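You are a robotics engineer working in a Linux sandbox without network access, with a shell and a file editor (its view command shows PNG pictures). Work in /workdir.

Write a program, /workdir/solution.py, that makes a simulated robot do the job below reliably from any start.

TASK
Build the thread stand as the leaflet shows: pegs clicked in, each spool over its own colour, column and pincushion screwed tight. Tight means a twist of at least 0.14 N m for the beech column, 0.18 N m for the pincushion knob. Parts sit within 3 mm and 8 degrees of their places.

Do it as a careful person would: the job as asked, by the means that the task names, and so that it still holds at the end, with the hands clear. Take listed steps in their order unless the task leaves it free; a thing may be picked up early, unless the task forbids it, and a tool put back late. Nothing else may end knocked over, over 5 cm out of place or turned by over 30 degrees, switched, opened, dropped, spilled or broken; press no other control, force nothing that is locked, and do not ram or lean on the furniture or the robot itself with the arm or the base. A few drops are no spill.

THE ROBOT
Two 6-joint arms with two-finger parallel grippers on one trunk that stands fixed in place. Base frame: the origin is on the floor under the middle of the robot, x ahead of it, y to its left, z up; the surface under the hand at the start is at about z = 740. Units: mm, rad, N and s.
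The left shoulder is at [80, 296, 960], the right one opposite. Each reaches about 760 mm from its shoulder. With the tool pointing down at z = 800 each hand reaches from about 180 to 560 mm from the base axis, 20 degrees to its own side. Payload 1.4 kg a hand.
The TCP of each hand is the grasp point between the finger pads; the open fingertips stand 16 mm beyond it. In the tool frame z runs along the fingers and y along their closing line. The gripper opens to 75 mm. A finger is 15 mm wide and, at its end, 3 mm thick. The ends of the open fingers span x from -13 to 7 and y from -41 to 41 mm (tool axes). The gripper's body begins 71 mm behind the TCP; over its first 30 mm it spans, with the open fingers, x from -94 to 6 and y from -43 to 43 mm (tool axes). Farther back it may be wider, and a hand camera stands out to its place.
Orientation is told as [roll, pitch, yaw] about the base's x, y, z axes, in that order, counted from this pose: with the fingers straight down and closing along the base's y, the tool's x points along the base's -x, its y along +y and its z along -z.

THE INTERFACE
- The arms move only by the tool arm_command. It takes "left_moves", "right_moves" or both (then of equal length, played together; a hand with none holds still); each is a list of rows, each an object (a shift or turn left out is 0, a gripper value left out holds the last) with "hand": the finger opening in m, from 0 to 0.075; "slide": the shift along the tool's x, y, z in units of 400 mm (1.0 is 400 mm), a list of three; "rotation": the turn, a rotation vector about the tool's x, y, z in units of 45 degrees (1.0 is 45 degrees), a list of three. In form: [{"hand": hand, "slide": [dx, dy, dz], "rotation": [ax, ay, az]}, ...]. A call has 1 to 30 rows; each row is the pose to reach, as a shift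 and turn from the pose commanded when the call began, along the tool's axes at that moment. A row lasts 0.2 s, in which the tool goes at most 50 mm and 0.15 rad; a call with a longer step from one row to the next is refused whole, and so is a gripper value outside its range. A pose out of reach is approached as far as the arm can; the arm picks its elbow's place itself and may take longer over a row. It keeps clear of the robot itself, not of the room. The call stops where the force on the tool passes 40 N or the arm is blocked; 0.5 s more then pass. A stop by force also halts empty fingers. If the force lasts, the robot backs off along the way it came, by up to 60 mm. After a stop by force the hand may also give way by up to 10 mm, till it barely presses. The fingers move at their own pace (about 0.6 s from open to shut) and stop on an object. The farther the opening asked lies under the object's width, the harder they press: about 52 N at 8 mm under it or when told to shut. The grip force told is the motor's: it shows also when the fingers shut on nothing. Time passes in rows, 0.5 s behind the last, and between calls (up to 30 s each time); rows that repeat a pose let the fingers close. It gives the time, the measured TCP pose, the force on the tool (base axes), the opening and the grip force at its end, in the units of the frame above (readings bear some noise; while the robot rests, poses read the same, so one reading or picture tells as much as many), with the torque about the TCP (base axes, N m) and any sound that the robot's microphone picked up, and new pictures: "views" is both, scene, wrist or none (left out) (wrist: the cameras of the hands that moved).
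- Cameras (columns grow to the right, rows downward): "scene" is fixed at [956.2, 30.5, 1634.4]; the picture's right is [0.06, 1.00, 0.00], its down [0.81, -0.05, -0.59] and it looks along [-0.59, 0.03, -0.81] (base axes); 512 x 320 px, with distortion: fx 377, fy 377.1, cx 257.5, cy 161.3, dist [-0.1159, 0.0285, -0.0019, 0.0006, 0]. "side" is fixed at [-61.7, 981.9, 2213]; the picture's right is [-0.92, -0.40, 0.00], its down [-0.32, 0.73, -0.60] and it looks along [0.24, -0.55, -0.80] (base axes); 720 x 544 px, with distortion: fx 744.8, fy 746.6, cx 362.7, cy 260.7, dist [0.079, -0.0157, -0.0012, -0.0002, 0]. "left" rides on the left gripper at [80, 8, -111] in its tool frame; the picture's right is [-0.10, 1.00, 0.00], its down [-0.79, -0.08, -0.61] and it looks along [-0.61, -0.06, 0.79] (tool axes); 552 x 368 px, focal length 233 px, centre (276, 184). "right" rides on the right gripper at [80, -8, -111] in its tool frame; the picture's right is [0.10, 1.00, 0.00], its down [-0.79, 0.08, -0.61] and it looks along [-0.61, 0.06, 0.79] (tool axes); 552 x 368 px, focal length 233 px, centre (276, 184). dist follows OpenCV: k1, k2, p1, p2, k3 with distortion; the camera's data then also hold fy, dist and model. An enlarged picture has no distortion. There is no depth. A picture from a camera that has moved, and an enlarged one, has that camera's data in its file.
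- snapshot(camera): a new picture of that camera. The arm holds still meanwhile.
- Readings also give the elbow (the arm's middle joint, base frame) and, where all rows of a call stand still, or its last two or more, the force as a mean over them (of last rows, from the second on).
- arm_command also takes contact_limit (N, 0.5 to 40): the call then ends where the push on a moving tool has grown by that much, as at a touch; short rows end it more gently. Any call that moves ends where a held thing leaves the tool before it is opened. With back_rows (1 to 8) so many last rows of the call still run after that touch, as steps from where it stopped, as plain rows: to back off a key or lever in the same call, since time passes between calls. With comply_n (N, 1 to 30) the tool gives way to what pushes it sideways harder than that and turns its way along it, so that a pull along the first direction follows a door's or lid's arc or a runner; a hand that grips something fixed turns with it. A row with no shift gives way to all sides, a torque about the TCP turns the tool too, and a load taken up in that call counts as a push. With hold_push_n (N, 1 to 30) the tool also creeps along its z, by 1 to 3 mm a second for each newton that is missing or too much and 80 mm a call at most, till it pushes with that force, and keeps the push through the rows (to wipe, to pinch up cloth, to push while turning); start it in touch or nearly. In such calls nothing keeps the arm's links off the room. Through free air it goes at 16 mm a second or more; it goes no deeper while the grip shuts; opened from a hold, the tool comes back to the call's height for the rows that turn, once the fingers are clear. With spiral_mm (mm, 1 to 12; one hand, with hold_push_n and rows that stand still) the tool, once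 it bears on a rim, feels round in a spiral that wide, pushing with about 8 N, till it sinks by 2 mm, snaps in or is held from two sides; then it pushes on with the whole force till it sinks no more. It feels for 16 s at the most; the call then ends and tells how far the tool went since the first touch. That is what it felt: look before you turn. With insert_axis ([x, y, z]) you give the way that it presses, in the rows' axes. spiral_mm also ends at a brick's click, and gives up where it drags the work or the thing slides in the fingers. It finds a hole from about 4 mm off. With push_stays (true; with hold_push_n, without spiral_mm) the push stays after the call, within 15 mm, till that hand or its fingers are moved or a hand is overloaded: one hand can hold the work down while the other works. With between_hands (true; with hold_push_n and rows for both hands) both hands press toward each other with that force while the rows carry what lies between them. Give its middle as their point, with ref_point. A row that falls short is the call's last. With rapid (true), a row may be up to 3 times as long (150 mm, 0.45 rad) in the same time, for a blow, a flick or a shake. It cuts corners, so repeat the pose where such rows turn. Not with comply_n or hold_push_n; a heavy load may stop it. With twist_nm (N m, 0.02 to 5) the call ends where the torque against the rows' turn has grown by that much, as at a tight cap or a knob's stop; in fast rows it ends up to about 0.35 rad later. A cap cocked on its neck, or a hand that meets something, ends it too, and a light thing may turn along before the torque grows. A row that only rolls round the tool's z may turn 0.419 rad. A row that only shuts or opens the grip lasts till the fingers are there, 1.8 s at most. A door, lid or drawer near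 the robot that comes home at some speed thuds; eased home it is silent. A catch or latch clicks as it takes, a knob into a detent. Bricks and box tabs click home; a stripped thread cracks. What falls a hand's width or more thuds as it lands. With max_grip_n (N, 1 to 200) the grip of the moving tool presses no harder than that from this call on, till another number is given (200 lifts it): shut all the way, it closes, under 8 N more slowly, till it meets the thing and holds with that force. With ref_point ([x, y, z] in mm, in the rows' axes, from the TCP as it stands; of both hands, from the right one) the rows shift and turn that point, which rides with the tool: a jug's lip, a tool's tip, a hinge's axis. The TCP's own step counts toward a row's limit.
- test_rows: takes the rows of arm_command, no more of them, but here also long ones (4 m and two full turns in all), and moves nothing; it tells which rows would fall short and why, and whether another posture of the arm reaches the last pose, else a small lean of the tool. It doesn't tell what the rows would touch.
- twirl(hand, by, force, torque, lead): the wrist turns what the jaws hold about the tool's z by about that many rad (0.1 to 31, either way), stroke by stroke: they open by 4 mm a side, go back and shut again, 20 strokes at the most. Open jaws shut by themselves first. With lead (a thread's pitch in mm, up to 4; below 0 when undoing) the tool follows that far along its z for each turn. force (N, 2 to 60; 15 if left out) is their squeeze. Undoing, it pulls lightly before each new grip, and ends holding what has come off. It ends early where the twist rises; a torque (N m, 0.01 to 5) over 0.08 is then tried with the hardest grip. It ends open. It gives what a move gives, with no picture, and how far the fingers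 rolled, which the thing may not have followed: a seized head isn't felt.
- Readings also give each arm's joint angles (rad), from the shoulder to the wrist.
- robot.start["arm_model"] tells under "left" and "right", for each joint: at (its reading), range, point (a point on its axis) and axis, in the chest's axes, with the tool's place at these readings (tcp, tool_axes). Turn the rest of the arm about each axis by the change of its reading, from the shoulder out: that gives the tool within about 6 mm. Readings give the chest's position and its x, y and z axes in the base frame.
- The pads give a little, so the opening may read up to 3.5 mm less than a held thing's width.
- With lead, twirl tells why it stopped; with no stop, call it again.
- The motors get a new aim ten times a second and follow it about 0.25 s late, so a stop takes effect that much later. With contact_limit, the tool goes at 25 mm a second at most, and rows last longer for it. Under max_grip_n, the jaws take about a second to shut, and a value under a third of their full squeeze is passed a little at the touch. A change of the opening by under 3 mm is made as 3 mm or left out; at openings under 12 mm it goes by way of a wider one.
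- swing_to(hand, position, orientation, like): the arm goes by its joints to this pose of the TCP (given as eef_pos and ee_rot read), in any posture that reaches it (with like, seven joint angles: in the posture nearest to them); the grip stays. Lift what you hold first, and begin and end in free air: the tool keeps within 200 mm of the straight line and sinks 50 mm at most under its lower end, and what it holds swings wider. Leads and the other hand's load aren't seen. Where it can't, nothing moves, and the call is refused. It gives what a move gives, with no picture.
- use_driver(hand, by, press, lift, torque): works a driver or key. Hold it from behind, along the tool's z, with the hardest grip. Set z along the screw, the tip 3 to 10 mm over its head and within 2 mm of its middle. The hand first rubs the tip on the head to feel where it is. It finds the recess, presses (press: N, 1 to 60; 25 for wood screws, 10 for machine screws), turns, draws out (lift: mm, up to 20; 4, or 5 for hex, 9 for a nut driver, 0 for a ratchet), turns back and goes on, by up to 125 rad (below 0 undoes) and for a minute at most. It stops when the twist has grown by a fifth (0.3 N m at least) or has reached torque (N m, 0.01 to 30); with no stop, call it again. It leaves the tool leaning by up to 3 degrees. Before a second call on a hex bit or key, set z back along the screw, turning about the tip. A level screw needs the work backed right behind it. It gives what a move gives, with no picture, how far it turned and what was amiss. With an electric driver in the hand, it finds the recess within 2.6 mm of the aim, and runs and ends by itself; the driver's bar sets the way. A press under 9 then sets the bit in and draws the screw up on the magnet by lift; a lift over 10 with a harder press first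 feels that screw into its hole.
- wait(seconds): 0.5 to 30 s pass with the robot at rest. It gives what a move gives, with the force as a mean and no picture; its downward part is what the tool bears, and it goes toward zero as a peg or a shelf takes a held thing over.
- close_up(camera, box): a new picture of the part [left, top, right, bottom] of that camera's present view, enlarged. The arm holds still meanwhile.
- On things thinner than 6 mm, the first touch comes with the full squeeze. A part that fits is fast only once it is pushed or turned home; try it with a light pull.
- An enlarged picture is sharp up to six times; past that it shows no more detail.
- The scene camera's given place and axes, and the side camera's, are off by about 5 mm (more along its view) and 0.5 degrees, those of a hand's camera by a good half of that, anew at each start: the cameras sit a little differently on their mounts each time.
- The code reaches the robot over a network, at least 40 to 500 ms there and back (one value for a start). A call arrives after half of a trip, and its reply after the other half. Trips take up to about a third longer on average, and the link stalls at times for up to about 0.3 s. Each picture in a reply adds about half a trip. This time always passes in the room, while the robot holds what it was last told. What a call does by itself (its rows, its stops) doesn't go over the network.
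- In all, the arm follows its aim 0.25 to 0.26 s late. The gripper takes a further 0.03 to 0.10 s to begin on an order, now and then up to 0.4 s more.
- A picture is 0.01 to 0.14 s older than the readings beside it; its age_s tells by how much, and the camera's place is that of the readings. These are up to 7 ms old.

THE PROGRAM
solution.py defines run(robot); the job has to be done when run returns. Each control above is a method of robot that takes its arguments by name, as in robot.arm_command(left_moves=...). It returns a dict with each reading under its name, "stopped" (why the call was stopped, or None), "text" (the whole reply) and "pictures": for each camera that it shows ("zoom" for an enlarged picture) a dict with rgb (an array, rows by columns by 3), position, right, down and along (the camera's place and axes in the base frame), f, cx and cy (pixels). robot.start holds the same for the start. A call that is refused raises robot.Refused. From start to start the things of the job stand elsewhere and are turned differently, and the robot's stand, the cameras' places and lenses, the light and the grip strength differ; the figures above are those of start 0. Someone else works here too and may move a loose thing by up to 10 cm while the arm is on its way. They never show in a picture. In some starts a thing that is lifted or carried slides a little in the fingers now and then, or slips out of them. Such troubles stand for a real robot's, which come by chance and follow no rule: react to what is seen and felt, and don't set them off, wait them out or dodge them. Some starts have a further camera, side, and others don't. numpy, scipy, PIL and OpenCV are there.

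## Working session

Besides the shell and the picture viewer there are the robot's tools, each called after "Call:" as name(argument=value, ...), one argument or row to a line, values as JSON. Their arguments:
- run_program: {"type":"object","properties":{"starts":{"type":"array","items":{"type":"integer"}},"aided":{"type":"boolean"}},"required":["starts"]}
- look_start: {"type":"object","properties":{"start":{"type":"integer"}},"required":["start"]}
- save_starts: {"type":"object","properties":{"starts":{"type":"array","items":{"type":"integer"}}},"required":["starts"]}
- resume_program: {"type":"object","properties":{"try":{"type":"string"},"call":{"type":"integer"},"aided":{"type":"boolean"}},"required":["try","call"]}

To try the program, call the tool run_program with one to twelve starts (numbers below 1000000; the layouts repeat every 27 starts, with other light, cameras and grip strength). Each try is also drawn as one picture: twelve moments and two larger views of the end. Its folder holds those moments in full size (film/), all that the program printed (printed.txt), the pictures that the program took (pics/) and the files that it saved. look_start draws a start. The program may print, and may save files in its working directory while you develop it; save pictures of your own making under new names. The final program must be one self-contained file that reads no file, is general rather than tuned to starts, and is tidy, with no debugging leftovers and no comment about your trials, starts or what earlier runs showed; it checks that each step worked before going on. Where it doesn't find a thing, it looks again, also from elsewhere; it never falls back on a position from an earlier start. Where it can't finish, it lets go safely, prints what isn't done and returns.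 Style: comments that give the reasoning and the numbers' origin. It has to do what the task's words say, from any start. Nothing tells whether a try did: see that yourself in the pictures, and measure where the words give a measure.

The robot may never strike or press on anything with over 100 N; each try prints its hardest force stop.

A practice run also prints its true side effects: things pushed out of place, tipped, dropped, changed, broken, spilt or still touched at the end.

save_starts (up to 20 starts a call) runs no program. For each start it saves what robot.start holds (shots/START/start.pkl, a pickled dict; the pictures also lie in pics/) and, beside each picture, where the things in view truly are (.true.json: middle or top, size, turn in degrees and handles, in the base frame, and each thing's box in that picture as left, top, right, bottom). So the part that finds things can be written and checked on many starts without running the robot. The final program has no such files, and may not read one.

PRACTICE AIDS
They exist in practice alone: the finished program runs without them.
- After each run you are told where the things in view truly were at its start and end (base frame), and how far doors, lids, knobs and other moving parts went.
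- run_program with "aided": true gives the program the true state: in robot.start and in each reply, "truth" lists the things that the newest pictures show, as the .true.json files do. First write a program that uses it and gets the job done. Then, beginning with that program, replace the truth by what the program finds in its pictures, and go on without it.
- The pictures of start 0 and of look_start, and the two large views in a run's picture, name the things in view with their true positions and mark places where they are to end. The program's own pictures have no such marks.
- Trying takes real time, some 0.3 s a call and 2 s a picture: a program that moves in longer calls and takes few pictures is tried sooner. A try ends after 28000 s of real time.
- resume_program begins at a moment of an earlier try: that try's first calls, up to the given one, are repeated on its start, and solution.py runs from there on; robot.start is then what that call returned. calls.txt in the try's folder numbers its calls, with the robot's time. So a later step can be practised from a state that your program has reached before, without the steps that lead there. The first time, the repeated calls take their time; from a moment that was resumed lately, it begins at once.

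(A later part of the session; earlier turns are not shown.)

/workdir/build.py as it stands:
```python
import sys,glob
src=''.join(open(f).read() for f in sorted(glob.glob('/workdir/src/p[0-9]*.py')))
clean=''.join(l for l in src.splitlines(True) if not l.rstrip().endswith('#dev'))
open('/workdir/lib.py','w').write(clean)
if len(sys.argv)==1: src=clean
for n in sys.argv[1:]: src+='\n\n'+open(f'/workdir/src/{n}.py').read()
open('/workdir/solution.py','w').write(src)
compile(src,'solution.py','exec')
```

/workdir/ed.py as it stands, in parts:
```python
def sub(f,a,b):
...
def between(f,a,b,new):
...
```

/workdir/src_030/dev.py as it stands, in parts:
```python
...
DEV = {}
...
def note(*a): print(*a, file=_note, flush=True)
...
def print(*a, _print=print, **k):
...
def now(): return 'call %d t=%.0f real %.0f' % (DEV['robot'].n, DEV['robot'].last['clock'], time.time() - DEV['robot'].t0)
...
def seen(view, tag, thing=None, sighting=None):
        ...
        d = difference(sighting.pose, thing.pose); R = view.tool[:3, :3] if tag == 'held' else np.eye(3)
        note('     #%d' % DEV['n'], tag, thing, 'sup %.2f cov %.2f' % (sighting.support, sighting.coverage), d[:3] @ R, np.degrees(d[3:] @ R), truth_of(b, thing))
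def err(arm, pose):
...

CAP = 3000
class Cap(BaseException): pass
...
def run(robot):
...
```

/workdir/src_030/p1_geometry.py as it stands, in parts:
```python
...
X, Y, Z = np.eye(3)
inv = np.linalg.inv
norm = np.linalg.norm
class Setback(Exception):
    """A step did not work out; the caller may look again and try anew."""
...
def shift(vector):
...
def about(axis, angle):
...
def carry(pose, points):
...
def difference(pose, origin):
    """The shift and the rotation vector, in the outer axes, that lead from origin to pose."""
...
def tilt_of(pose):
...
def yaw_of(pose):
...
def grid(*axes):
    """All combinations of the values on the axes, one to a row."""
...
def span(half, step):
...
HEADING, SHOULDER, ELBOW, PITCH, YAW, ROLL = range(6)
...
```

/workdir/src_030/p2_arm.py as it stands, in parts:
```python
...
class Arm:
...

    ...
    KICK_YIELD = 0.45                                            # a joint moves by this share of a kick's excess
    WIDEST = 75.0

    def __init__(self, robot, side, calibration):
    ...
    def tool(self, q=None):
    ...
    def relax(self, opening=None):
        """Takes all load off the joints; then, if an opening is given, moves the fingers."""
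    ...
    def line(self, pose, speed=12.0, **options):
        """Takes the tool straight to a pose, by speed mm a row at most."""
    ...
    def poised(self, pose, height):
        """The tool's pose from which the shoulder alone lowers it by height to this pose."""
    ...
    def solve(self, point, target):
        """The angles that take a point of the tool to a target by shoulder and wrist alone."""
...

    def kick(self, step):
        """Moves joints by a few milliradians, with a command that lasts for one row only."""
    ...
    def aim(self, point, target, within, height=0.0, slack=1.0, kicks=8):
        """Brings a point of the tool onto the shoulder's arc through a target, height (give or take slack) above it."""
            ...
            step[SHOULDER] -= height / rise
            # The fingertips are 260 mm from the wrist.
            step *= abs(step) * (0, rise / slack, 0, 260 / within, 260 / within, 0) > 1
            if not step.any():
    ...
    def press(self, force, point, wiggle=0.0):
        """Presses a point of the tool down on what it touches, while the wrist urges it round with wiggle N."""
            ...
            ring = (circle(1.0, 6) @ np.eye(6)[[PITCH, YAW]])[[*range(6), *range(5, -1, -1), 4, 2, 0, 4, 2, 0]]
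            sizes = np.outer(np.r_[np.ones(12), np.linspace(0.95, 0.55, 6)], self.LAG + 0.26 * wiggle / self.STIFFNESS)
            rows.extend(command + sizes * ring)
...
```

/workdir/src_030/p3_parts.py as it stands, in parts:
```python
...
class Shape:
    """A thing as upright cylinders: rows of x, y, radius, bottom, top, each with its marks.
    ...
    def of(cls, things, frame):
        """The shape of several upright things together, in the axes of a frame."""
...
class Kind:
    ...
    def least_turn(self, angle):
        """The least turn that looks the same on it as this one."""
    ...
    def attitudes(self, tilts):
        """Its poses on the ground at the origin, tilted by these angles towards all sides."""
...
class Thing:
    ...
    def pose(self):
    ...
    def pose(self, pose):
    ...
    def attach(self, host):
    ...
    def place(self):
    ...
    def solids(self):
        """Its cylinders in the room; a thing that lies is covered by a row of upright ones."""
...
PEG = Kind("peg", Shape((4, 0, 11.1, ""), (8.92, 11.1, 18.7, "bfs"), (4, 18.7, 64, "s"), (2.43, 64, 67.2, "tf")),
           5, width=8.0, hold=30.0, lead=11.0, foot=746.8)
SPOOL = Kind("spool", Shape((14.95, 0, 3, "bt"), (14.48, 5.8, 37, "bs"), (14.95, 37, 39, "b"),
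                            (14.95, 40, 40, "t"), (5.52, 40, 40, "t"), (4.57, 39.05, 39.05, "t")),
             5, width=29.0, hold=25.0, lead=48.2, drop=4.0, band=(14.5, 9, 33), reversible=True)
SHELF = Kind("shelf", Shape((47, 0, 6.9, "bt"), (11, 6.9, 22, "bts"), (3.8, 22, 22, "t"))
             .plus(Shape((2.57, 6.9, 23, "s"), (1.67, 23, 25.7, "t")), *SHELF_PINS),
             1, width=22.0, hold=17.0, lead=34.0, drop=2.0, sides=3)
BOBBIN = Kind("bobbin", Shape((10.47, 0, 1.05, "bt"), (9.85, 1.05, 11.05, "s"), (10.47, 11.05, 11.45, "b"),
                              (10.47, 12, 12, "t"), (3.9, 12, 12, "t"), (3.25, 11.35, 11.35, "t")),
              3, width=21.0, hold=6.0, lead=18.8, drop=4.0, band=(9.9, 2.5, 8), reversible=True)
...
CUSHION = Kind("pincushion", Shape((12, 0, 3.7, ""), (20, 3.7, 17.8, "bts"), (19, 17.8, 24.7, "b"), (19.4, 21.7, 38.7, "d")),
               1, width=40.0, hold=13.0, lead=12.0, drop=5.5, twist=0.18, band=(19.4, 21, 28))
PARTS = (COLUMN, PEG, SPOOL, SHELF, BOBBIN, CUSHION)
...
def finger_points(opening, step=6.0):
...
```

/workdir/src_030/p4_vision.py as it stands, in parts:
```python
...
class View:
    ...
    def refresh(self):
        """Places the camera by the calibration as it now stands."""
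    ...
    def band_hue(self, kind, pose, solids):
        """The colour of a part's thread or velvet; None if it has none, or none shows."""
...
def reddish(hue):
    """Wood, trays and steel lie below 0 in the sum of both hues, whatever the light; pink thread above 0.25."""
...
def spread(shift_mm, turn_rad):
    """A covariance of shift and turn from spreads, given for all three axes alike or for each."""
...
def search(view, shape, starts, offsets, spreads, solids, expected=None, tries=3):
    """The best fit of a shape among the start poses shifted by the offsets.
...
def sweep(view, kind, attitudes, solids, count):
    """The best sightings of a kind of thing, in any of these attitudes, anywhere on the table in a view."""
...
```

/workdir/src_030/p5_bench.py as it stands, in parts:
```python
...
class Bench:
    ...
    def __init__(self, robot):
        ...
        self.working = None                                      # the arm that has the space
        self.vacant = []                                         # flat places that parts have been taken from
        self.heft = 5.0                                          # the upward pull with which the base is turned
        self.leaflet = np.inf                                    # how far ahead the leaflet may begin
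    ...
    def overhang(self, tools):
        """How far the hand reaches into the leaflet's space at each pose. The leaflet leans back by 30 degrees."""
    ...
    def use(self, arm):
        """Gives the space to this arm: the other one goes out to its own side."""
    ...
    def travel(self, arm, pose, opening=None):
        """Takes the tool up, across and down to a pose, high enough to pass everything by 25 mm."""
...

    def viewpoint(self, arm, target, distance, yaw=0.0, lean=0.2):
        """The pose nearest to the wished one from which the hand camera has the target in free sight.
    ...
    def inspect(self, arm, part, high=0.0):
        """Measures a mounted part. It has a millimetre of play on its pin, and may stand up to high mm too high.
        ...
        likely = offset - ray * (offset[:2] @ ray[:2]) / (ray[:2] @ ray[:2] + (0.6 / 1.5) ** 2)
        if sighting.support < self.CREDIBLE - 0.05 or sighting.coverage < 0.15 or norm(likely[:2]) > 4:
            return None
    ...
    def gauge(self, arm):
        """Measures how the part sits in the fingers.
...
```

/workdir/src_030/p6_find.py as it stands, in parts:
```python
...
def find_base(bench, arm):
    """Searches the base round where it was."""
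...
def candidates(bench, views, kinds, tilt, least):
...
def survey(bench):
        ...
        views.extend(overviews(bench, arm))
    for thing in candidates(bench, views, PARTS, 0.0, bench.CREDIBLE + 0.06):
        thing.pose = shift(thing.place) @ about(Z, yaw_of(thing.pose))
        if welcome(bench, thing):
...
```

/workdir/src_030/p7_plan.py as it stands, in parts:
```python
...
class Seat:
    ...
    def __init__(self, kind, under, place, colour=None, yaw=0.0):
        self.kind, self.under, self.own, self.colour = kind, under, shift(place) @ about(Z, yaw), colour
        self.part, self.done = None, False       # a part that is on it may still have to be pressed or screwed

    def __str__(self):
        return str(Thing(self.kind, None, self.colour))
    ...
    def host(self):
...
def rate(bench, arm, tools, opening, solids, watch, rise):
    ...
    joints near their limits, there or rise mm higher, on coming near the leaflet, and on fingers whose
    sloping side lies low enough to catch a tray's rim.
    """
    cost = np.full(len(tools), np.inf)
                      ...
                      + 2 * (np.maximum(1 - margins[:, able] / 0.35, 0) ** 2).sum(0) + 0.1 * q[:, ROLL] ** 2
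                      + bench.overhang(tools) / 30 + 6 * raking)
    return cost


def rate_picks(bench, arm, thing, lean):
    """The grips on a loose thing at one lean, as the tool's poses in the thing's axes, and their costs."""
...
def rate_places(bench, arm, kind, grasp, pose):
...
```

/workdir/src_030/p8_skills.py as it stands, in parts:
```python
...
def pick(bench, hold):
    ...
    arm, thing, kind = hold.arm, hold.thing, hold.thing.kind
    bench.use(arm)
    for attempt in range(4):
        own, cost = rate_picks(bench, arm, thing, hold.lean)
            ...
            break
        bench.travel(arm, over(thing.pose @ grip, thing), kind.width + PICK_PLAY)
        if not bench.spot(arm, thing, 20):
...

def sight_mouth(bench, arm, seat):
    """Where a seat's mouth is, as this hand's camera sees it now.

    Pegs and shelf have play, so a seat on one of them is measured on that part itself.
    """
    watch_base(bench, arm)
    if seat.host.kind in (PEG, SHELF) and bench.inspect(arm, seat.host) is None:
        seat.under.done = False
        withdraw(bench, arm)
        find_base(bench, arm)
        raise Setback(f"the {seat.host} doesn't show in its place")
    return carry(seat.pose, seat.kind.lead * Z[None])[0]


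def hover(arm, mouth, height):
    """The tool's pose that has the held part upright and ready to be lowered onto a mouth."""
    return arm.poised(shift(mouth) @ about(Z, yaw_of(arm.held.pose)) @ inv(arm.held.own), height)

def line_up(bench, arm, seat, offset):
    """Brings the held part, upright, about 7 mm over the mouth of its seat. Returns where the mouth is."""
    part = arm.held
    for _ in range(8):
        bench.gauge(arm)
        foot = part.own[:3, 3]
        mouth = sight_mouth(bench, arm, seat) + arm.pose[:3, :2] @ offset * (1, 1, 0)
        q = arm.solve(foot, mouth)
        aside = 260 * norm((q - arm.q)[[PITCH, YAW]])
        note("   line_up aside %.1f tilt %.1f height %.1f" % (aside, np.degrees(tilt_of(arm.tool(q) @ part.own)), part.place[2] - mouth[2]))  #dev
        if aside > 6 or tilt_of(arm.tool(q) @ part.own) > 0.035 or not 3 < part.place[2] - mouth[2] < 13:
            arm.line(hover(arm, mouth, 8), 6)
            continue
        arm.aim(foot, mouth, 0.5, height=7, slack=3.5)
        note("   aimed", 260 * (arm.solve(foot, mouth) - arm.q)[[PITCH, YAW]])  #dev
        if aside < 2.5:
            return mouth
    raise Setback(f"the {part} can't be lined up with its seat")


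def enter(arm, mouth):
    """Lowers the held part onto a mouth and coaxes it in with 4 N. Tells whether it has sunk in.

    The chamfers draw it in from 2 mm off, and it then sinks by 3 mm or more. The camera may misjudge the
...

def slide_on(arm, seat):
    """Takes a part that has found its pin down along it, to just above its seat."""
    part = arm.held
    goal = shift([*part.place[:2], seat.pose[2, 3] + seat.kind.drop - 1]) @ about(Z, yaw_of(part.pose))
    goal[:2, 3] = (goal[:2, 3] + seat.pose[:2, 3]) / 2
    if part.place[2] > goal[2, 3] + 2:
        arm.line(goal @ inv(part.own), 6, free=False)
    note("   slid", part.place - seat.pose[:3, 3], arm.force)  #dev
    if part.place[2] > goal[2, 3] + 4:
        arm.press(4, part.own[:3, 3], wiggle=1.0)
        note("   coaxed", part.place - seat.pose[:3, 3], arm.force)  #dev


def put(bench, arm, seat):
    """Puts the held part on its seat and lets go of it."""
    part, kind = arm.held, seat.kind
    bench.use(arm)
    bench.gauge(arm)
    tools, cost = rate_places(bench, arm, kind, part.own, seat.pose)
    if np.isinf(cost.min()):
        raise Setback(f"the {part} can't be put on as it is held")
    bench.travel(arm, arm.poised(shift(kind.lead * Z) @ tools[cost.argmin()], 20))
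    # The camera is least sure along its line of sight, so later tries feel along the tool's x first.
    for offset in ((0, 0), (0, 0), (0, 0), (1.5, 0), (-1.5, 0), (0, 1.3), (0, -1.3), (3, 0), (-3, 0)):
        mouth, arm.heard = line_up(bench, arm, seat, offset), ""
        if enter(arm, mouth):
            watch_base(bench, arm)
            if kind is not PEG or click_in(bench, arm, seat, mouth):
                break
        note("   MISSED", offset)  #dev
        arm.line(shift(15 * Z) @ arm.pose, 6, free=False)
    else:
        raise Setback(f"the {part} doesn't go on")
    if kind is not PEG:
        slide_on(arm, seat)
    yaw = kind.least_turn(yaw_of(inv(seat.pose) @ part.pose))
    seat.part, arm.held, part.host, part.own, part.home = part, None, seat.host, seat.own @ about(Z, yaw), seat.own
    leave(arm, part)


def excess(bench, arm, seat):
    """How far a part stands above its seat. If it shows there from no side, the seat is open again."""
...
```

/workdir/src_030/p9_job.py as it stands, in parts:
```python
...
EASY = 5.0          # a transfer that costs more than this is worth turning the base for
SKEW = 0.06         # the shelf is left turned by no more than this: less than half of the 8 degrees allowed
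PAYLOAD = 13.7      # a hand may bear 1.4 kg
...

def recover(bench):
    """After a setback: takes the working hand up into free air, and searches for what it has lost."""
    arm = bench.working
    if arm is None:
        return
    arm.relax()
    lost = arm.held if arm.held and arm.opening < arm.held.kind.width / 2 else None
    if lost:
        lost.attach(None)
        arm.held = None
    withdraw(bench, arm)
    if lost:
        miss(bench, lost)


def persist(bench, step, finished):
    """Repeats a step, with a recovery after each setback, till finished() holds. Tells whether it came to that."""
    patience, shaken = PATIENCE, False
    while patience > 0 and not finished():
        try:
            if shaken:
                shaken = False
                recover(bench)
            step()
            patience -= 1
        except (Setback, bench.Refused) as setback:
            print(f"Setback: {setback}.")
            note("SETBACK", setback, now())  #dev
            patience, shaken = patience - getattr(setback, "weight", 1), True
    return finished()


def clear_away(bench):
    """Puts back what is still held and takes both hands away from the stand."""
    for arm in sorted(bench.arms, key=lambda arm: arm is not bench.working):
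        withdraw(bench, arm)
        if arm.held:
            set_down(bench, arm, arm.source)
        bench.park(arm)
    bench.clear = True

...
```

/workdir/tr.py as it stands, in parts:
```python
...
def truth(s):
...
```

```bash
cd /workdir && cat > t4.py <<'E'
import sys
from vw import *
b,L=read('030_start41')
for n in sorted(L):
    l=L[n]
    if n<219 or l['tag'] not in('base','inspect'): continue
    v,t=restore(b,l)
    sh=[x for x in b.things if x.kind is SHELF][0]; group=[sh]+[x for x in b.things if x.kind is BOBBIN and x.mounted]
    s=search(v,Shape.of(group,sh.pose),sh.pose@about(Z,span(.3,.1)),grid(span(3,1),span(3,1),[0]),spread((1,1,1),(.02,.02,1)),b.solids(*group),sh.pose)
    print(n,l['tag'],l['kind'],'sup %.2f'%s.support,'%.1f'%np.degrees(SHELF.least_turn(yaw_of(inv(b.base.pose)@s.pose))),'%.1f'%np.degrees(SHELF.least_turn(yaw_of(inv(b.base.pose)@sh.pose))), 'tip z %.1f'%(carry(v.tool,finger_points(50))[:,2].min()-sh.place[2]))
E
python3 t4.py; grep strokes runs/030_start41/notes.txt
```

```text
219 inspect shelf sup 0.63 -33.3 -33.4 tip z 39.1
220 base base sup 0.61 -31.8 -33.3 tip z 17.1
221 base base sup 0.50 -30.8 -33.3 tip z 34.9
222 inspect shelf sup 0.45 -33.3 -33.3 tip z 34.9
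223 inspect bobbin sup 0.29 -50.6 -33.4 tip z 34.9
228 base base sup 0.52 -33.1 -33.4 tip z 68.1
230 base base sup 0.51 -33.6 -33.4 tip z 52.5
231 base base sup 0.51 -33.1 -33.4 tip z 37.2
232 base base sup 0.48 -30.4 -33.4 tip z 67.9
233 base base sup 0.52 -30.1 -33.4 tip z 33.6
234 base base sup 0.52 -30.3 -33.4 tip z 31.5
235 base base sup 0.53 -29.9 -33.4 tip z 31.3
236 base base sup 0.52 -30.1 -33.4 tip z 30.4
237 base base sup 0.52 -30.4 -33.4 tip z 32.7
238 base base sup 0.53 -30.1 -33.4 tip z 32.2
239 base base sup 0.51 -29.9 -33.4 tip z 32.8
240 base base sup 0.52 -30.2 -33.4 tip z 32.6
241 base base sup 0.52 -29.9 -33.4 tip z 31.1
242 base base sup 0.51 -30.0 -33.4 tip z 31.3
243 base base sup 0.51 -30.1 -33.4 tip z 32.2
244 base base sup 0.51 -30.0 -33.4 tip z 32.3
245 base base sup 0.56 -30.4 -33.4 tip z 75.6
246 inspect pincushion sup 0.47 -30.0 -33.4 tip z 75.5
   strokes left [   0.    65.9 -105.9]
   strokes left [   0.    65.9 -105.9]
```

```bash
cd /workdir && cat > e.py <<'E'
from ed import *
sub('p5','''        self.heft = 5.0   ''','''        self.heft = 7.5   ''')
sub('p5','''        self.vacant = []  ''','''        self.approached = np.eye(4)                              # where the tool last went to work
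        self.mishaps = []                                        # those such poses at which the work went wrong
        self.vacant = []  ''')
sub('p5','''    def viewpoint(self''','''    def approach(self, arm, pose, opening=None):
        """Takes a hand to the pose from which it is to go down and work."""
        self.use(arm)
        self.approached = pose
        self.travel(arm, pose, opening)

    def viewpoint(self''')
sub('p5',"sighting.coverage < 0.15 or","sighting.coverage < 0.3 or")
sub('p7','''    sloping side lies low enough to catch a tray's rim.
''','''    sloping side lies low enough to catch a tray's rim. Each mishap makes the poses like its own dearer.
''')
sub('p7','''                      + bench.overhang(tools) / 30 + 6 * raking)
''','''                      + bench.overhang(tools) / 30 + 6 * raking)
        for mishap in bench.mishaps:
            steps = difference(tools, mishap)
            cost[able] += 1.5 * np.exp(-((steps / (40, 40, np.inf, 0.4, 0.4, 0.4)) ** 2).sum(1))
''')
sub('p7','''        self.part, self.done = None, False       # a part that is on it may still have to be pressed or screwed
''','''        self.part, self.done = None, False       # a part that is on it may still have to be pressed or screwed
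        self.doubted = False                     # whether the part under it has had a second check
''')
sub('p8','''    bench.use(arm)
    for attempt in range(4):''','''    for attempt in range(4):''')
sub('p8',"        bench.travel(arm, over(thing.pose @ grip, thing), kind.width + PICK_PLAY)","        bench.approach(arm, over(thing.pose @ grip, thing), kind.width + PICK_PLAY)")
sub('p8','''    bench.use(arm)
    bench.travel(arm, shift(30 * Z) @ tool)''','''    bench.approach(arm, shift(30 * Z) @ tool)''')
sub('p8','''    bench.use(arm)
    bench.travel(arm, over(shift(part.place)''','''    bench.approach(arm, over(shift(part.place)''')
between('p8','def sight_mouth','def hover','''def sight_mouth(bench, arm, seat):
    """Where a seat's mouth is, as this hand's camera sees it now.

    Pegs and shelf have play, so a seat on one of them is measured on that part itself. If it doesn't show,
    it is checked from elsewhere. After that the base has to do, as the held part may just be hiding it.
    """
    watch_base(bench, arm)
    if seat.host.kind in (PEG, SHELF) and bench.inspect(arm, seat.host) is None and not seat.doubted:
        seat.doubted, seat.under.done = True, False
        withdraw(bench, arm)
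        find_base(bench, arm)
        raise Setback(f"the {seat.host} doesn't show in its place")
    return carry(seat.pose, seat.kind.lead * Z[None])[0]


''')
between('p8','def line_up','def enter','''def line_up(bench, arm, seat, offset):
    """Brings the held part, upright, about 7 mm over the mouth of its seat. Returns where the mouth is.

    Only a small last correction is trusted without another look, and only if the elbow has kept still.
    """
    part = arm.held
    for _ in range(10):
        bench.gauge(arm)
        foot = part.own[:3, 3]
        mouth = sight_mouth(bench, arm, seat) + arm.pose[:3, :2] @ offset * (1, 1, 0)
        q, aside = arm.solve(foot, mouth), arm.aside(foot, mouth)
        note("   line_up aside %.1f tilt %.1f height %.1f" % (aside, np.degrees(tilt_of(arm.tool(q) @ part.own)), part.place[2] - mouth[2]))  #dev
        if aside > 6 or tilt_of(arm.tool(q) @ part.own) > 0.035 or not 3 < part.place[2] - mouth[2] < 13:
            arm.line(hover(arm, mouth, 8), 6)
            continue
        arm.aim(foot, mouth, 0.5, height=7, slack=3.5)
        note("   aimed", 260 * (arm.solve(foot, mouth) - arm.q)[[PITCH, YAW]], "%.0f" % (1e3 * (arm.q - q)[ELBOW]))  #dev
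        if aside < 2.5 and arm.aside(foot, mouth) < 1.2 and abs(arm.q - q)[ELBOW] < 0.03:
            return mouth
    raise Setback(f"the {part} can't be lined up with its seat")


''')
sub('p2','''    def kick(self, step):''','''    def aside(self, point, target):
        """By how much the shoulder's arc takes a point of the tool past a target."""
        return self.HAND * norm((self.solve(point, target) - self.q)[[PITCH, YAW]])

    def kick(self, step):''')
sub('p2','''            # The fingertips are 260 mm from the wrist.
            step *= abs(step) * (0, rise / slack, 0, 260 / within, 260 / within, 0) > 1''','''            step *= abs(step) * (0, rise / slack, 0, self.HAND / within, self.HAND / within, 0) > 1''')
sub('p2','''    WIDEST = 75.0
''','''    HAND = 260.0                                                 # from the wrist to the fingertips
    WIDEST = 75.0
''')
sub('p2',"self.LAG + 0.26 * wiggle / self.STIFFNESS)","self.LAG + wiggle * self.HAND / 1000 / self.STIFFNESS)")
between('p8','def slide_on','def excess','''def slide_on(arm, seat):
    """Takes a part that has found its pin down along it, to just above its seat. Tells whether it got half way."""
    part, kind, floor = arm.held, seat.kind, seat.pose[2, 3]
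    goal = shift([*(part.place + seat.pose[:3, 3])[:2] / 2, floor + kind.drop - 1]) @ about(Z, yaw_of(part.pose))
    if part.place[2] > goal[2, 3] + 2:
        arm.line(goal @ inv(part.own), 6, free=False)
    note("   slid", part.place - seat.pose[:3, 3], arm.force)  #dev
    if part.place[2] > goal[2, 3] + 4:
        arm.press(4, part.own[:3, 3], wiggle=1.0)
        note("   coaxed", part.place - seat.pose[:3, 3], arm.force)  #dev
    return part.place[2] < floor + (kind.lead + kind.drop) / 2


def put(bench, arm, seat):
    """Puts the held part on its seat and lets go of it."""
    part, kind = arm.held, seat.kind
    bench.use(arm)
    bench.gauge(arm)
    tools, cost = rate_places(bench, arm, kind, part.own, seat.pose)
    if np.isinf(cost.min()):
        raise Setback(f"the {part} can't be put on as it is held")
    bench.approach(arm, arm.poised(shift(kind.lead * Z) @ tools[cost.argmin()], 20))
    # The camera is least sure along its line of sight, so later tries feel along the tool's x first.
    for offset in ((0, 0), (0, 0), (0, 0), (1.5, 0), (-1.5, 0), (0, 1.3), (0, -1.3), (3, 0), (-3, 0)):
        mouth, arm.heard = line_up(bench, arm, seat, offset), ""
        if enter(arm, mouth):
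            watch_base(bench, arm)
            if click_in(bench, arm, seat, mouth) if kind is PEG else slide_on(arm, seat):
                break
        note("   MISSED", offset)  #dev
        arm.line(shift((mouth[2] + 14 - part.place[2]) * Z) @ arm.pose, 6, free=False)
    else:
        raise Setback(f"the {part} doesn't go on")
    yaw = kind.least_turn(yaw_of(inv(seat.pose) @ part.pose))
    seat.part, arm.held, part.host, part.own, part.home = part, None, seat.host, seat.own @ about(Z, yaw), seat.own
    leave(arm, part)


''')
sub('p9',"SKEW = 0.06         # the shelf is left turned by no more than this: less than half of the 8 degrees allowed","SKEW = 0.035        # the shelf is left turned by no more than this: a quarter of the 8 degrees allowed")
between('p9','def recover','def clear_away','''def recover(bench):
    """After a setback: takes the working hand up into free air, and searches for what it has lost.

    A part with which nothing works out is put back, to be taken in another way.
    """
    arm = bench.working
    if arm is None:
        return
    bench.mishaps.append(bench.approached)
    arm.relax()
    lost = arm.held if arm.held and arm.opening < arm.held.kind.width / 2 else None
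    if lost:
        lost.attach(None)
        arm.held = None
    withdraw(bench, arm)
    if lost:
        miss(bench, lost)
    if arm.held and len(bench.mishaps) % 6 == 0:
        bench.mishaps += [arm.source] * 2
        set_down(bench, arm, arm.source)


def persist(bench, step, finished):
    """Repeats a step, with a recovery after each setback, till finished() holds. Tells whether it came to that."""
    patience, shaken, bench.mishaps = PATIENCE, False, []
    while patience > 0 and not finished():
        try:
            if shaken:
                shaken = False
                recover(bench)
            step()
            patience -= 1
        except (Setback, bench.Refused) as setback:
            print(f"Setback: {setback}.")
            note("SETBACK", setback, now())  #dev
            patience, shaken = patience - getattr(setback, "weight", 1), True
    return finished()


''')
E
python3 e.py && python3 build.py dev && python3 mock.py 2 16; grep -n -B1 -A8 "^class Setback\|^class Missing" src/*.py; cat src/x_lying.py; grep -n "confirm peg" runs/030_start33/notes.txt runs/030_start46/notes.txt | cut -c1-120 | head -40
```

```text
2 t=983 calls 313 cpu 18 n17 coL30 (0.5) [L30:100] peR40 (1.0) peL30 (0.7) peL20 (0.4) peL20 (0.3) peL10 (0.2) spL40 (1.0) spR40 (1.0) spR30 (0.6) spR20 (0.3) spR20 (0.2) shL30 (0.6) boL30 (2.5) boR30 (2.3) boR20 (1.9) piR30 (0.5) [R40:110] <The thread stand is built.>
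16 t=1156 calls 377 cpu 20 n17 coL10 (0.1) [L0:171] peL0 (0.1) peL0 (0.0) peL0 (0.0) peL0 (0.0) peL0 (0.0) spR20 (0.4) spL30 (0.6) spR20 (0.3) spL20 (0.3) spL0 (0.0) shL10 (0.1) boL10 (1.7) boR30 (2.3) boR20 (1.9) piR30 (0.6) [L0:171] <The thread stand is built.>
src/p1_geometry.py-23-
src/p1_geometry.py:24:class Setback(Exception):
src/p1_geometry.py-25-    """A step did not work out; the caller may look again and try anew."""
src/p1_geometry.py-26-    weight = 1
src/p1_geometry.py-27-
src/p1_geometry.py-28-
src/p1_geometry.py:29:class Missing(Setback):
src/p1_geometry.py-30-    """A search has found nothing. Searching again is less likely to help than repeating another step."""
src/p1_geometry.py-31-    weight = 5
src/p1_geometry.py-32-
src/p1_geometry.py-33-
src/p1_geometry.py-34-# ---------------------------------------------------------------------------------------- poses
src/p1_geometry.py-35-
src/p1_geometry.py-36-def shift(vector):
src/p1_geometry.py-37-    vector = np.asarray(vector, float)
def run(robot):
    robot = spy(robot); bench = Bench(robot); watch(bench)
    persist(bench, lambda: survey(bench), lambda: bench.surveyed)
    note('surveyed', now(), len(bench.things))
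    S = np.mean([t.place for t in bench.things if t.kind is SPOOL], 0)
    P = [np.array([S[0] + x, S[1] + y, 744.]) for x in range(-60, 61, 15) for y in range(-60, 61, 15)]
    P.sort(key=lambda p: -gap(p[None] + 5 * Z, bench.solids()))
    bench.vacant = [(p, 15) for p in P[:3]]
    note(bench.vacant)
    seats = [s for s in leaflet(bench) if s.kind is BOBBIN]
    def odd(): return [t for t in bench.things if t.kind is BOBBIN and (not t.upright or t.host)]
    for t in odd():
        arm = bench.nearest_arm(t.place)
        for yaw, lean in ((0, 0.0), (0, 0.6), (-1.4, 0.6)):
            try:
                bench.face(arm, t.middle, 200, yaw, lean); bench.spot(arm, t, 20)
            except Setback as s: note(s)
    def step():
        t = odd()[0]
        options = holds(bench, [t]); note([(h.arm.side, h.lean and round(np.degrees(h.lean)), round(h.cost, 1)) for h in options])
        ways = [(*cheapest(options, lambda h: rate_rests(bench, h.arm, t.kind, h.grasp, p)), p) for p in vacancies(bench, t)]
        c, hold, place = min(ways, key=lambda w: w[0])
        if not hold: raise Missing('no way')
        note('way', c, hold.lean, place)
        if not hold.arm.held:
            pick(bench, hold); bench.gauge(hold.arm)
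        stand_on(bench, hold.arm, place)
    persist(bench, step, lambda: not odd())
    print('odd left', len(odd()), now())
runs/030_start33/notes.txt:163:     #60 confirm peg sup 0.37 cov 1.00 [-4.1 24.  -9.9] [13.5 55.3 51.4] 
runs/030_start33/notes.txt:164:     #61 confirm peg sup 0.31 cov 1.00 [21.8 23.3 -1.1] [-2.5 -5.1 28.9] 
runs/030_start33/notes.txt:165:     #62 confirm peg sup 0.35 cov 1.00 [ 12.6 -63.5   1.4] [  -3.6    6.7 -159.9] 
runs/030_start33/notes.txt:166:     #63 confirm peg sup 0.33 cov 1.00 [ 19.7 -26.3  -9.1] [-51.2  21.7 -68.4] 
runs/030_start33/notes.txt:167:     #65 confirm peg sup 0.42 cov 1.00 [ 55.2 -37.8  -8.7] [ -57.3   32.7 -138.7] 
runs/030_start33/notes.txt:168:     #66 confirm peg sup 0.37 cov 1.00 [-1.7 -2.3  1.3] [ 0.5  0.6 -1.1] 
runs/030_start33/notes.txt:169:     #67 confirm peg sup 0.36 cov 1.00 [-12.8  54.6  -6.5] [ -0.4  64.  137.7] 
runs/030_start33/notes.txt:170:     #68 confirm peg sup 0.44 cov 1.00 [ 0.7 -2.4 -0.7] [-2.1 -0.7 -0.9] 
runs/030_start33/notes.txt:171:     #69 confirm peg sup 0.36 cov 1.00 [ 49.7 -23.5  -7.4] [ -49.7   26.8 -116.2] 
runs/030_start33/notes.txt:172:     #70 confirm peg sup 0.33 cov 1.00 [ 21.2 -11.1  -8. ] [-49.3  -6.9 -43.6] 
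runs/030_start33/notes.txt:173:     #80 confirm peg sup 0.64 cov 1.00 [ 4.6 -1.3  1. ] [ 0.4  1.1 -0. ] 
runs/030_start46/notes.txt:251:     #94 confirm peg sup 0.55 cov 1.00 [ 6.3  6.8 -0.7] [  24.7   13.2 -142. ] 
runs/030_start46/notes.txt:253:     #96 confirm peg sup 0.39 cov 1.00 [ 0.7 -2.6 -1.6] [-0.   1.1 44.3] 
runs/030_start46/notes.txt:255:     #98 confirm peg sup 0.47 cov 1.00 [-33.1   1.9   8.5] [ 82.8  35.  111.4] 
runs/030_start46/notes.txt:256:     #99 confirm peg sup 0.49 cov 1.00 [ -4.6  -8.3 -11.2] [-29.9  41.1 -25.5] 
runs/030_start46/notes.txt:258:     #101 confirm peg sup 0.46 cov 1.00 [-45.1  -7.1   1.6] [  9.3   7.4 168.7] 
runs/030_start46/notes.txt:260:     #103 confirm peg sup 0.37 cov 1.00 [51.   9.   1.2] [ 10.    1.2 160.9] 
runs/030_start46/notes.txt:261:     #104 confirm peg sup 0.30 cov 1.00 [50.2 28.4 -9.1] [ 93.2  60.  134.6] 
runs/030_start46/notes.txt:262:     #105 confirm peg sup 0.49 cov 1.00 [24.6 -5.8 -1.8] [ 49.8 -34.6  33.5] 
runs/030_start46/notes.txt:264:     #107 confirm peg sup 0.39 cov 1.00 [-1.8 24.  -7.9] [ 11.6 -10.8 -56.5] 
runs/030_start46/notes.txt:265:     #109 confirm peg sup 0.47 cov 1.00 [28.5 22.3 -0.4] [  57.    24.6 -124.5] 
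runs/030_start46/notes.txt:267:     #111 confirm peg sup 0.48 cov 1.00 [-32.5 -41.8  -3.7] [   7.4   15.6 -151.3] 
runs/030_start46/notes.txt:269:     #113 confirm peg sup 0.43 cov 1.00 [ 31.5 -25.5   8.6] [-61.4   0.7  29.5] 
runs/030_start46/notes.txt:270:     #114 confirm peg sup 0.47 cov 1.00 [37.3 59.   2.5] [   1.7    4.  -123.2] 
runs/030_start46/notes.txt:272:     #116 confirm peg sup 0.39 cov 1.00 [ -8.2  -4.3 -10.4] [-48.4 -13.   28.1] 
runs/030_start46/notes.txt:274:     #118 confirm peg sup 0.50 cov 1.00 [  7.4 -71.5  -2.1] [ -0.   -2.9 179.4] 
runs/030_start46/notes.txt:275:     #119 confirm peg sup 0.36 cov 1.00 [20.4 17.2  0.5] [-0.1  0.2 46.1] 
runs/030_start46/notes.txt:276:     #120 confirm peg sup 0.33 cov 1.00 [-27.3  49.   -9.2] [-26.2  58.4 118.9] 
runs/030_start46/notes.txt:277:     #121 confirm peg sup 0.44 cov 1.00 [18.1 40.4 -9.6] [ 38.7  96.1 130.9] 
runs/030_start46/notes.txt:278:     #122 confirm peg sup 0.48 cov 1.00 [-28.1  27.3  -1.2] [ -1.7   4.  -66.6] 
runs/030_start46/notes.txt:280:     #124 confirm peg sup 0.27 cov 1.00 [41.9 10.5 -8.3] [115.9  -2.3 108.7] 
runs/030_start46/notes.txt:281:     #134 confirm peg sup 0.74 cov 1.00 [1.3 1.  0.4] [ 0.1 -0.  -0. ] 
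```

```bash
cd /workdir; sed -n 158,162p runs/030_start33/notes.txt | cut -c1-120; sed -n 173,180p runs/030_start33/notes.txt | cut -c1-120;  sed -n 246,252p runs/030_start46/notes.txt | cut -c1-120; sed -n 281,286p runs/030_start46/notes.txt | cut -c1-120; python3 vw.py 030_start33 59 64 80 030_start46 93 94 134
```

```text
   excess 0.20944148521329914
PRINT The peg is on.
PLAN peg call 226 t=528 real 887 [(np.float64(0.0), 'left', np.float64(0.0)), (np.float64(0.1), 'left', np.float64(0.0))
     #58 spot peg sup 0.07 cov 1.00 [-14.5  20.    0.4] [-0.   0.2  0. ] 
PRINT The peg isn't where it was expected; looking for it.
     #80 confirm peg sup 0.64 cov 1.00 [ 4.6 -1.3  1. ] [ 0.4  1.1 -0. ] 
      new slots peg True
     #81 spot peg sup 0.68 cov 1.00 [ 1.8  3.5 -1.4] [-0.5  0.1  0.3] 
hunted peg [297.5 276.6 746.6] 8.537736462515939e-07 
PRINT Setback: the peg has turned up elsewhere.
SETBACK the peg has turned up elsewhere call 275 t=663 real 1108
PLAN peg call 276 t=665 real 1112 [(np.float64(0.0), 'left', np.float64(0.0)), (np.float64(0.1), 'left', np.float64(0.0)
     #82 spot peg sup 0.71 cov 1.00 [ 0.5 -2.1 -1.5] [-0.   0.3 -0.2] 
   excess 1.1942233588248379
PRINT The peg is on.
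PLAN peg call 328 t=713 real 1188 [(np.float64(0.1), 'left', np.float64(0.0))]
     #92 spot peg sup 0.22 cov 0.95 [20.5  7.3  0.3] [-0.2 -0.4  0. ] 
PRINT The peg isn't where it was expected; looking for it.
     #94 confirm peg sup 0.55 cov 1.00 [ 6.3  6.8 -0.7] [  24.7   13.2 -142. ] 
     #95 spot peg sup 0.14 cov 1.00 [ 3.8 -6.6  1.2] [-1.8  0.6 -0.3] 
     #134 confirm peg sup 0.74 cov 1.00 [1.3 1.  0.4] [ 0.1 -0.  -0. ] 
      new slots peg True
     #135 spot peg sup 0.60 cov 1.00 [ 0.5 -0.2 -0.8] [ 0.3  0.3 -8. ] 
hunted peg [317.7 160.8 746.9] 8.537736462515939e-07 
PRINT Setback: the peg has turned up elsewhere.
SETBACK the peg has turned up elsewhere call 411 t=925 real 1386
(368, 552, 3)
```

View /workdir/v/m.png

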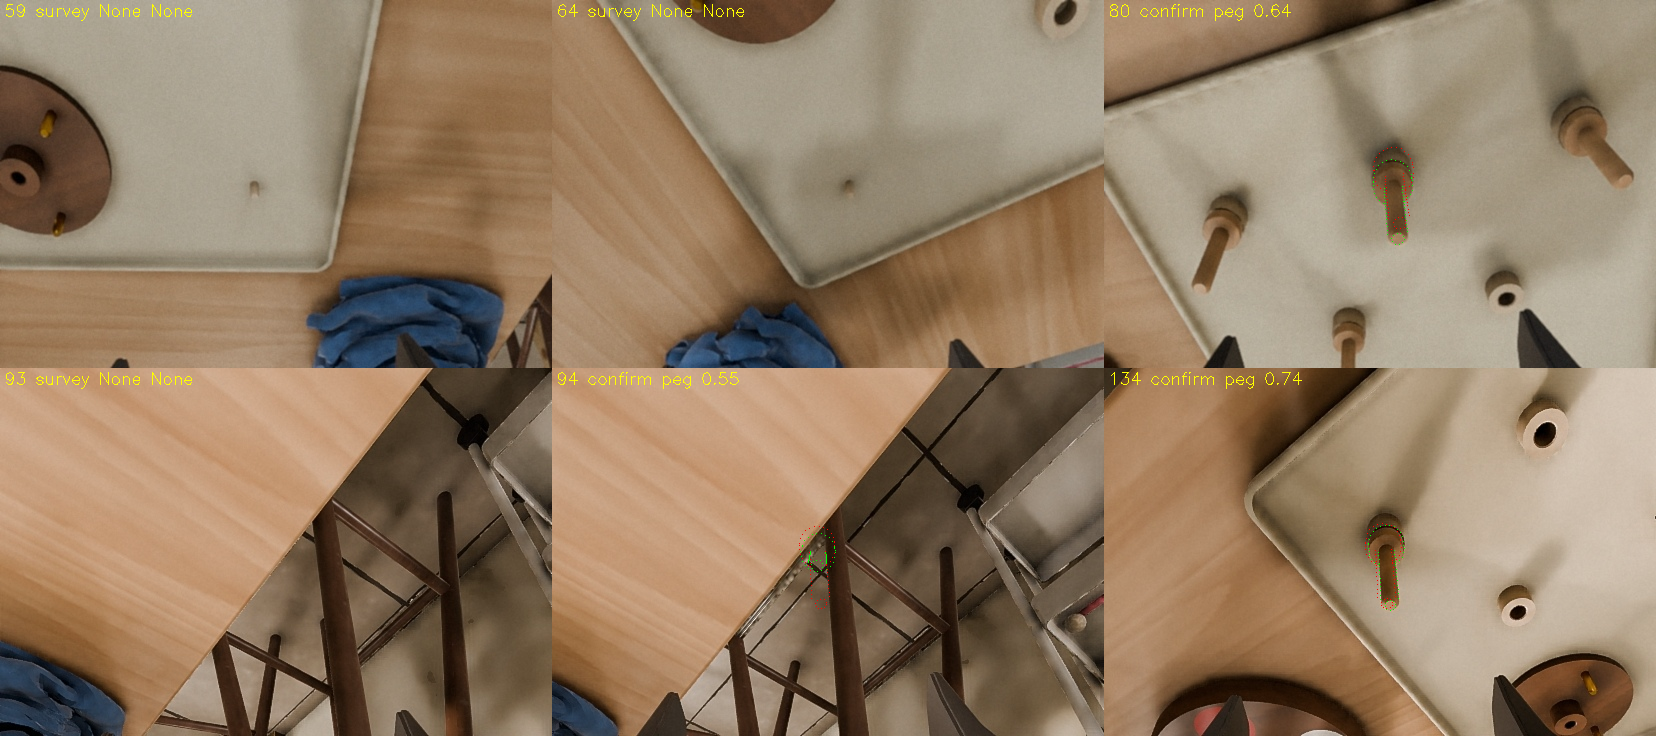

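```bash
cd /workdir && cat > s6.py <<'E'
import sys,pickle
from vw import *
from tr import truth
NAMES=dict(column='column',peg='peg',spool='cotton',shelf='shelf',bobbin='pink')
def go(run):
    b,L=read(run); n=int(run.split('start')[1])%27; T=truth(n)
    ns=[]
    for k in sorted(L):
        if L[k]['tag'] in('spot','confirm'): break
        if L[k]['tag']=='survey': ns.append(k)
    views=[restore(b,L[k])[0] for k in ns]
    b.leaflet=b.base.place[0]+190
    off=np.array([t for t in T if 'base' in t['name']][0]['centre'][:2])-b.base.place[:2]
    out=[]
    for i,view in enumerate(views):
        view.refresh()
        for kind in PARTS:
            for s in sweep(view,kind,kind.attitudes([0]),b.solids(),kind.count+2):
                hue=view.band_hue(kind,s.pose,b.solids())
                if s.quality>.3 and (kind is SPOOL or reddish(hue)) and s.pose[0,3]<b.leaflet+80:
                    d=[(norm(np.array(t['centre'][:2])-off-s.pose[:2,3]),j) for j,t in enumerate(T) if NAMES.get(kind.name,'zz') in t['name']]
                    d=min(d) if d else (0,-2)
                    out.append((kind.name,d[1] if d[0]<22 else -1,i,s.quality,s.pose[:3,3]))
    pickle.dump(out,open(f'v/surv_{run}.pkl','wb'))
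    line=run
    for kind in PARTS:
        o=[x for x in out if x[0]==kind.name]
        if kind is CUSHION: line+=' | cu '+' '.join('%.2f'%x[3] for x in sorted(o,key=lambda x:-x[3])[:4]); continue
        tr={j:max(x[3] for x in o if x[1]==j) for j in {x[1] for x in o} if j>=0}
        line+=' | %s %d %.2f/%.2f'%(kind.name[:2],len(tr),min(tr.values(),default=0),max([x[3] for x in o if x[1]<0],default=0))
    print(line,flush=True)
for r in sys.argv[1:]: go(r)
E
export OMP_NUM_THREADS=1 OPENBLAS_NUM_THREADS=1; (python3 s6.py $(cd runs; ls -d 029_*) > m1.txt 2>&1 & python3 s6.py $(cd runs; ls -d 030_*) > m2.txt 2>&1; wait; cat m1.txt m2.txt)
```

```text
029_start10 | co 1 0.54/0.00 | pe 5 0.53/0.38 | sp 5 0.40/0.34 | sh 1 0.79/0.00 | bo 2 0.48/0.00 | cu 0.55 0.54
029_start15 | co 1 0.65/0.31 | pe 5 0.59/0.37 | sp 5 0.45/0.34 | sh 1 0.84/0.00 | bo 3 0.56/0.33 | cu 0.50
029_start17 | co 1 0.54/0.31 | pe 5 0.61/0.45 | sp 0 0.00/0.75 | sh 1 0.72/0.00 | bo 0 0.00/0.70 | cu 0.67 0.66 0.36
029_start18 | co 1 0.65/0.35 | pe 5 0.70/0.37 | sp 5 0.54/0.37 | sh 1 0.86/0.00 | bo 3 0.32/0.54 | cu 0.52
029_start2 | co 1 0.67/0.00 | pe 5 0.58/0.39 | sp 5 0.47/0.33 | sh 1 0.85/0.00 | bo 3 0.59/0.00 | cu 0.53 0.49 0.49
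029_start21 | co 1 0.69/0.00 | pe 5 0.67/0.54 | sp 5 0.48/0.34 | sh 1 0.81/0.00 | bo 3 0.50/0.00 | cu 0.57 0.56 0.31
029_start25 | co 1 0.69/0.00 | pe 5 0.63/0.38 | sp 5 0.51/0.37 | sh 1 0.83/0.00 | bo 3 0.54/0.00 | cu 0.59 0.40
029_start3 | co 1 0.62/0.00 | pe 5 0.67/0.52 | sp 5 0.48/0.34 | sh 1 0.77/0.00 | bo 2 0.63/0.00 | cu 0.55 0.48 0.45
029_start4 | co 1 0.37/0.37 | pe 5 0.49/0.34 | sp 5 0.46/0.31 | sh 1 0.86/0.00 | bo 3 0.63/0.00 | cu 0.50
029_start5 | co 1 0.63/0.34 | pe 5 0.60/0.40 | sp 5 0.46/0.36 | sh 1 0.82/0.00 | bo 3 0.58/0.00 | cu 0.50
029_start8 | co 1 0.62/0.35 | pe 5 0.61/0.41 | sp 5 0.53/0.71 | sh 1 0.79/0.00 | bo 3 0.54/0.00 | cu 0.57
029_start9 | co 1 0.65/0.00 | pe 5 0.57/0.35 | sp 5 0.47/0.36 | sh 1 0.85/0.00 | bo 2 0.60/0.00 | cu 0.49 0.49
030_start15 | co 1 0.64/0.00 | pe 5 0.59/0.36 | sp 5 0.47/0.32 | sh 1 0.82/0.00 | bo 3 0.52/0.00 | cu 0.53 0.47
030_start2 | co 1 0.68/0.39 | pe 5 0.54/0.36 | sp 5 0.45/0.35 | sh 1 0.85/0.00 | bo 3 0.57/0.00 | cu 0.57 0.54 0.49
030_start33 | co 1 0.59/0.34 | pe 5 0.45/0.48 | sp 5 0.51/0.38 | sh 1 0.77/0.00 | bo 3 0.58/0.00 | cu 0.57 0.49 0.49
030_start38 | co 1 0.62/0.00 | pe 5 0.63/0.39 | sp 5 0.48/0.35 | sh 1 0.64/0.00 | bo 3 0.56/0.00 | cu 0.54
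030_start40 | co 1 0.58/0.00 | pe 5 0.61/0.40 | sp 5 0.48/0.33 | sh 1 0.78/0.00 | bo 3 0.58/0.00 | cu 0.53 0.51 0.50
030_start41 | co 1 0.61/0.33 | pe 5 0.63/0.38 | sp 5 0.46/0.35 | sh 1 0.77/0.00 | bo 3 0.56/0.00 | cu 0.54 0.50 0.49 0.35
030_start43 | co 1 0.47/0.31 | pe 5 0.60/0.46 | sp 5 0.52/0.40 | sh 1 0.80/0.00 | bo 3 0.64/0.00 | cu 0.62
030_start46 | co 1 0.60/0.34 | pe 5 0.47/0.53 | sp 5 0.49/0.37 | sh 1 0.84/0.00 | bo 3 0.57/0.00 | cu 0.58 0.55 0.48 0.42
030_start49 | co 1 0.58/0.00 | pe 5 0.62/0.39 | sp 5 0.44/0.35 | sh 1 0.71/0.00 | bo 3 0.52/0.00 | cu 0.55 0.54
030_start50 | co 1 0.63/0.31 | pe 5 0.50/0.38 | sp 5 0.52/0.31 | sh 1 0.75/0.00 | bo 3 0.55/0.38 | cu 0.58 0.55 0.47 0.46
030_start51 | co 1 0.56/0.00 | pe 5 0.53/0.47 | sp 5 0.43/0.37 | sh 1 0.74/0.00 | bo 3 0.58/0.00 | cu 0.47 0.45 0.45
030_start53 | co 1 0.61/0.00 | pe 5 0.59/0.41 | sp 5 0.50/0.31 | sh 1 0.67/0.00 | bo 2 0.60/0.00 | cu 0.57 0.50
```

```bash
cd /workdir && cat > e.py <<'E'
from ed import *
sub('p6','''    for thing in candidates(bench, views, PARTS, 0.0, bench.CREDIBLE + 0.06):
''','''    # A peg is little more than two parallel lines, as a tray's rim or a chair's leg are; so it has to score higher.
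    for thing in (candidates(bench, views, [PEG], 0.0, bench.CREDIBLE + 0.2)
                  + candidates(bench, views, [kind for kind in PARTS if kind is not PEG], 0.0, bench.CREDIBLE + 0.06)):
''')
sub('p8','''    bench.gauge(arm)
    tools, cost = rate_places''','''    bench.gauge(arm)
    mischief(bench, arm, seat)  #dev
    tools, cost = rate_places''')
from tr import truth
plan={0:('column',1,0),1:('peg',2,0),3:('peg',1,.5),4:('peg',4,0),5:('spool',1,0),7:('spool',2,.5),8:('shelf',1,0),9:('pincushion',1,.4),12:('column',1,.5),20:('spool',3,.85),18:('bobbin',2,.5)}
D={tuple(int(c) for c in [t for t in truth(n) if 'base' in t['name']][0]['centre'][:2]):v for n,v in plan.items()}
s=open('src/dev.py').read()
s=s.replace("CAP = 3000",'''DROPS = %r
def mischief(bench, arm, seat):
    c = [t['centre'][:2] for t in DEV['robot'].start.get('truth') or [] if 'base' in t['name']]
    d = c and [v for k, v in DROPS.items() if norm(np.subtract(k, c[0])) < 3]
    if not d or d[0][0] != seat.kind.name: return
    DEV['puts'] = DEV.get('puts', 0) + 1
    if DEV['puts'] != d[0][1]: return
    if d[0][2]:
        step = (seat.pose[:3, 3] - arm.held.place) * (1, 1, 0) * d[0][2]; step[2] = (bench.top if d[0][2] > .6 else 800) + 20 - arm.held.place[2]
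        bench.travel(arm, shift(step) @ arm.pose)
    note('DROP', arm.held, arm.held.place, now())
    arm.relax(seat.kind.width + 12); arm.relax(0)
    raise Setback('dropped on purpose')

CAP = 3300''' % D)
open('src/dev.py','w').write(s)
print(D)
E
python3 e.py && python3 build.py dev && cp -r src src_031 && python3 mock.py 0
```

```text
{(443, 81): ('column', 1, 0), (505, 45): ('peg', 2, 0), (498, 3): ('peg', 1, 0.5), (327, 115): ('peg', 4, 0), (422, 17): ('spool', 1, 0), (364, 42): ('spool', 2, 0.5), (518, -75): ('shelf', 1, 0), (311, 113): ('pincushion', 1, 0.4), (321, -3): ('column', 1, 0.5), (457, 24): ('spool', 3, 0.85), (443, 106): ('bobbin', 2, 0.5)}
0 t=1125 calls 364 cpu 18 n17 coL20 (0.2) [L0:171] peL0 (0.1) peL10 (0.1) peL10 (0.1) peL0 (0.0) peL0 (0.0) spR30 (2.5) spL30 (0.6) spR20 (0.3) spR20 (0.3) spR10 (0.1) shL10 (0.2) boL20 (1.9) boR20 (2.3) boR20 (1.9) piR30 (0.6) [L10:171] <The thread stand is built.>
```

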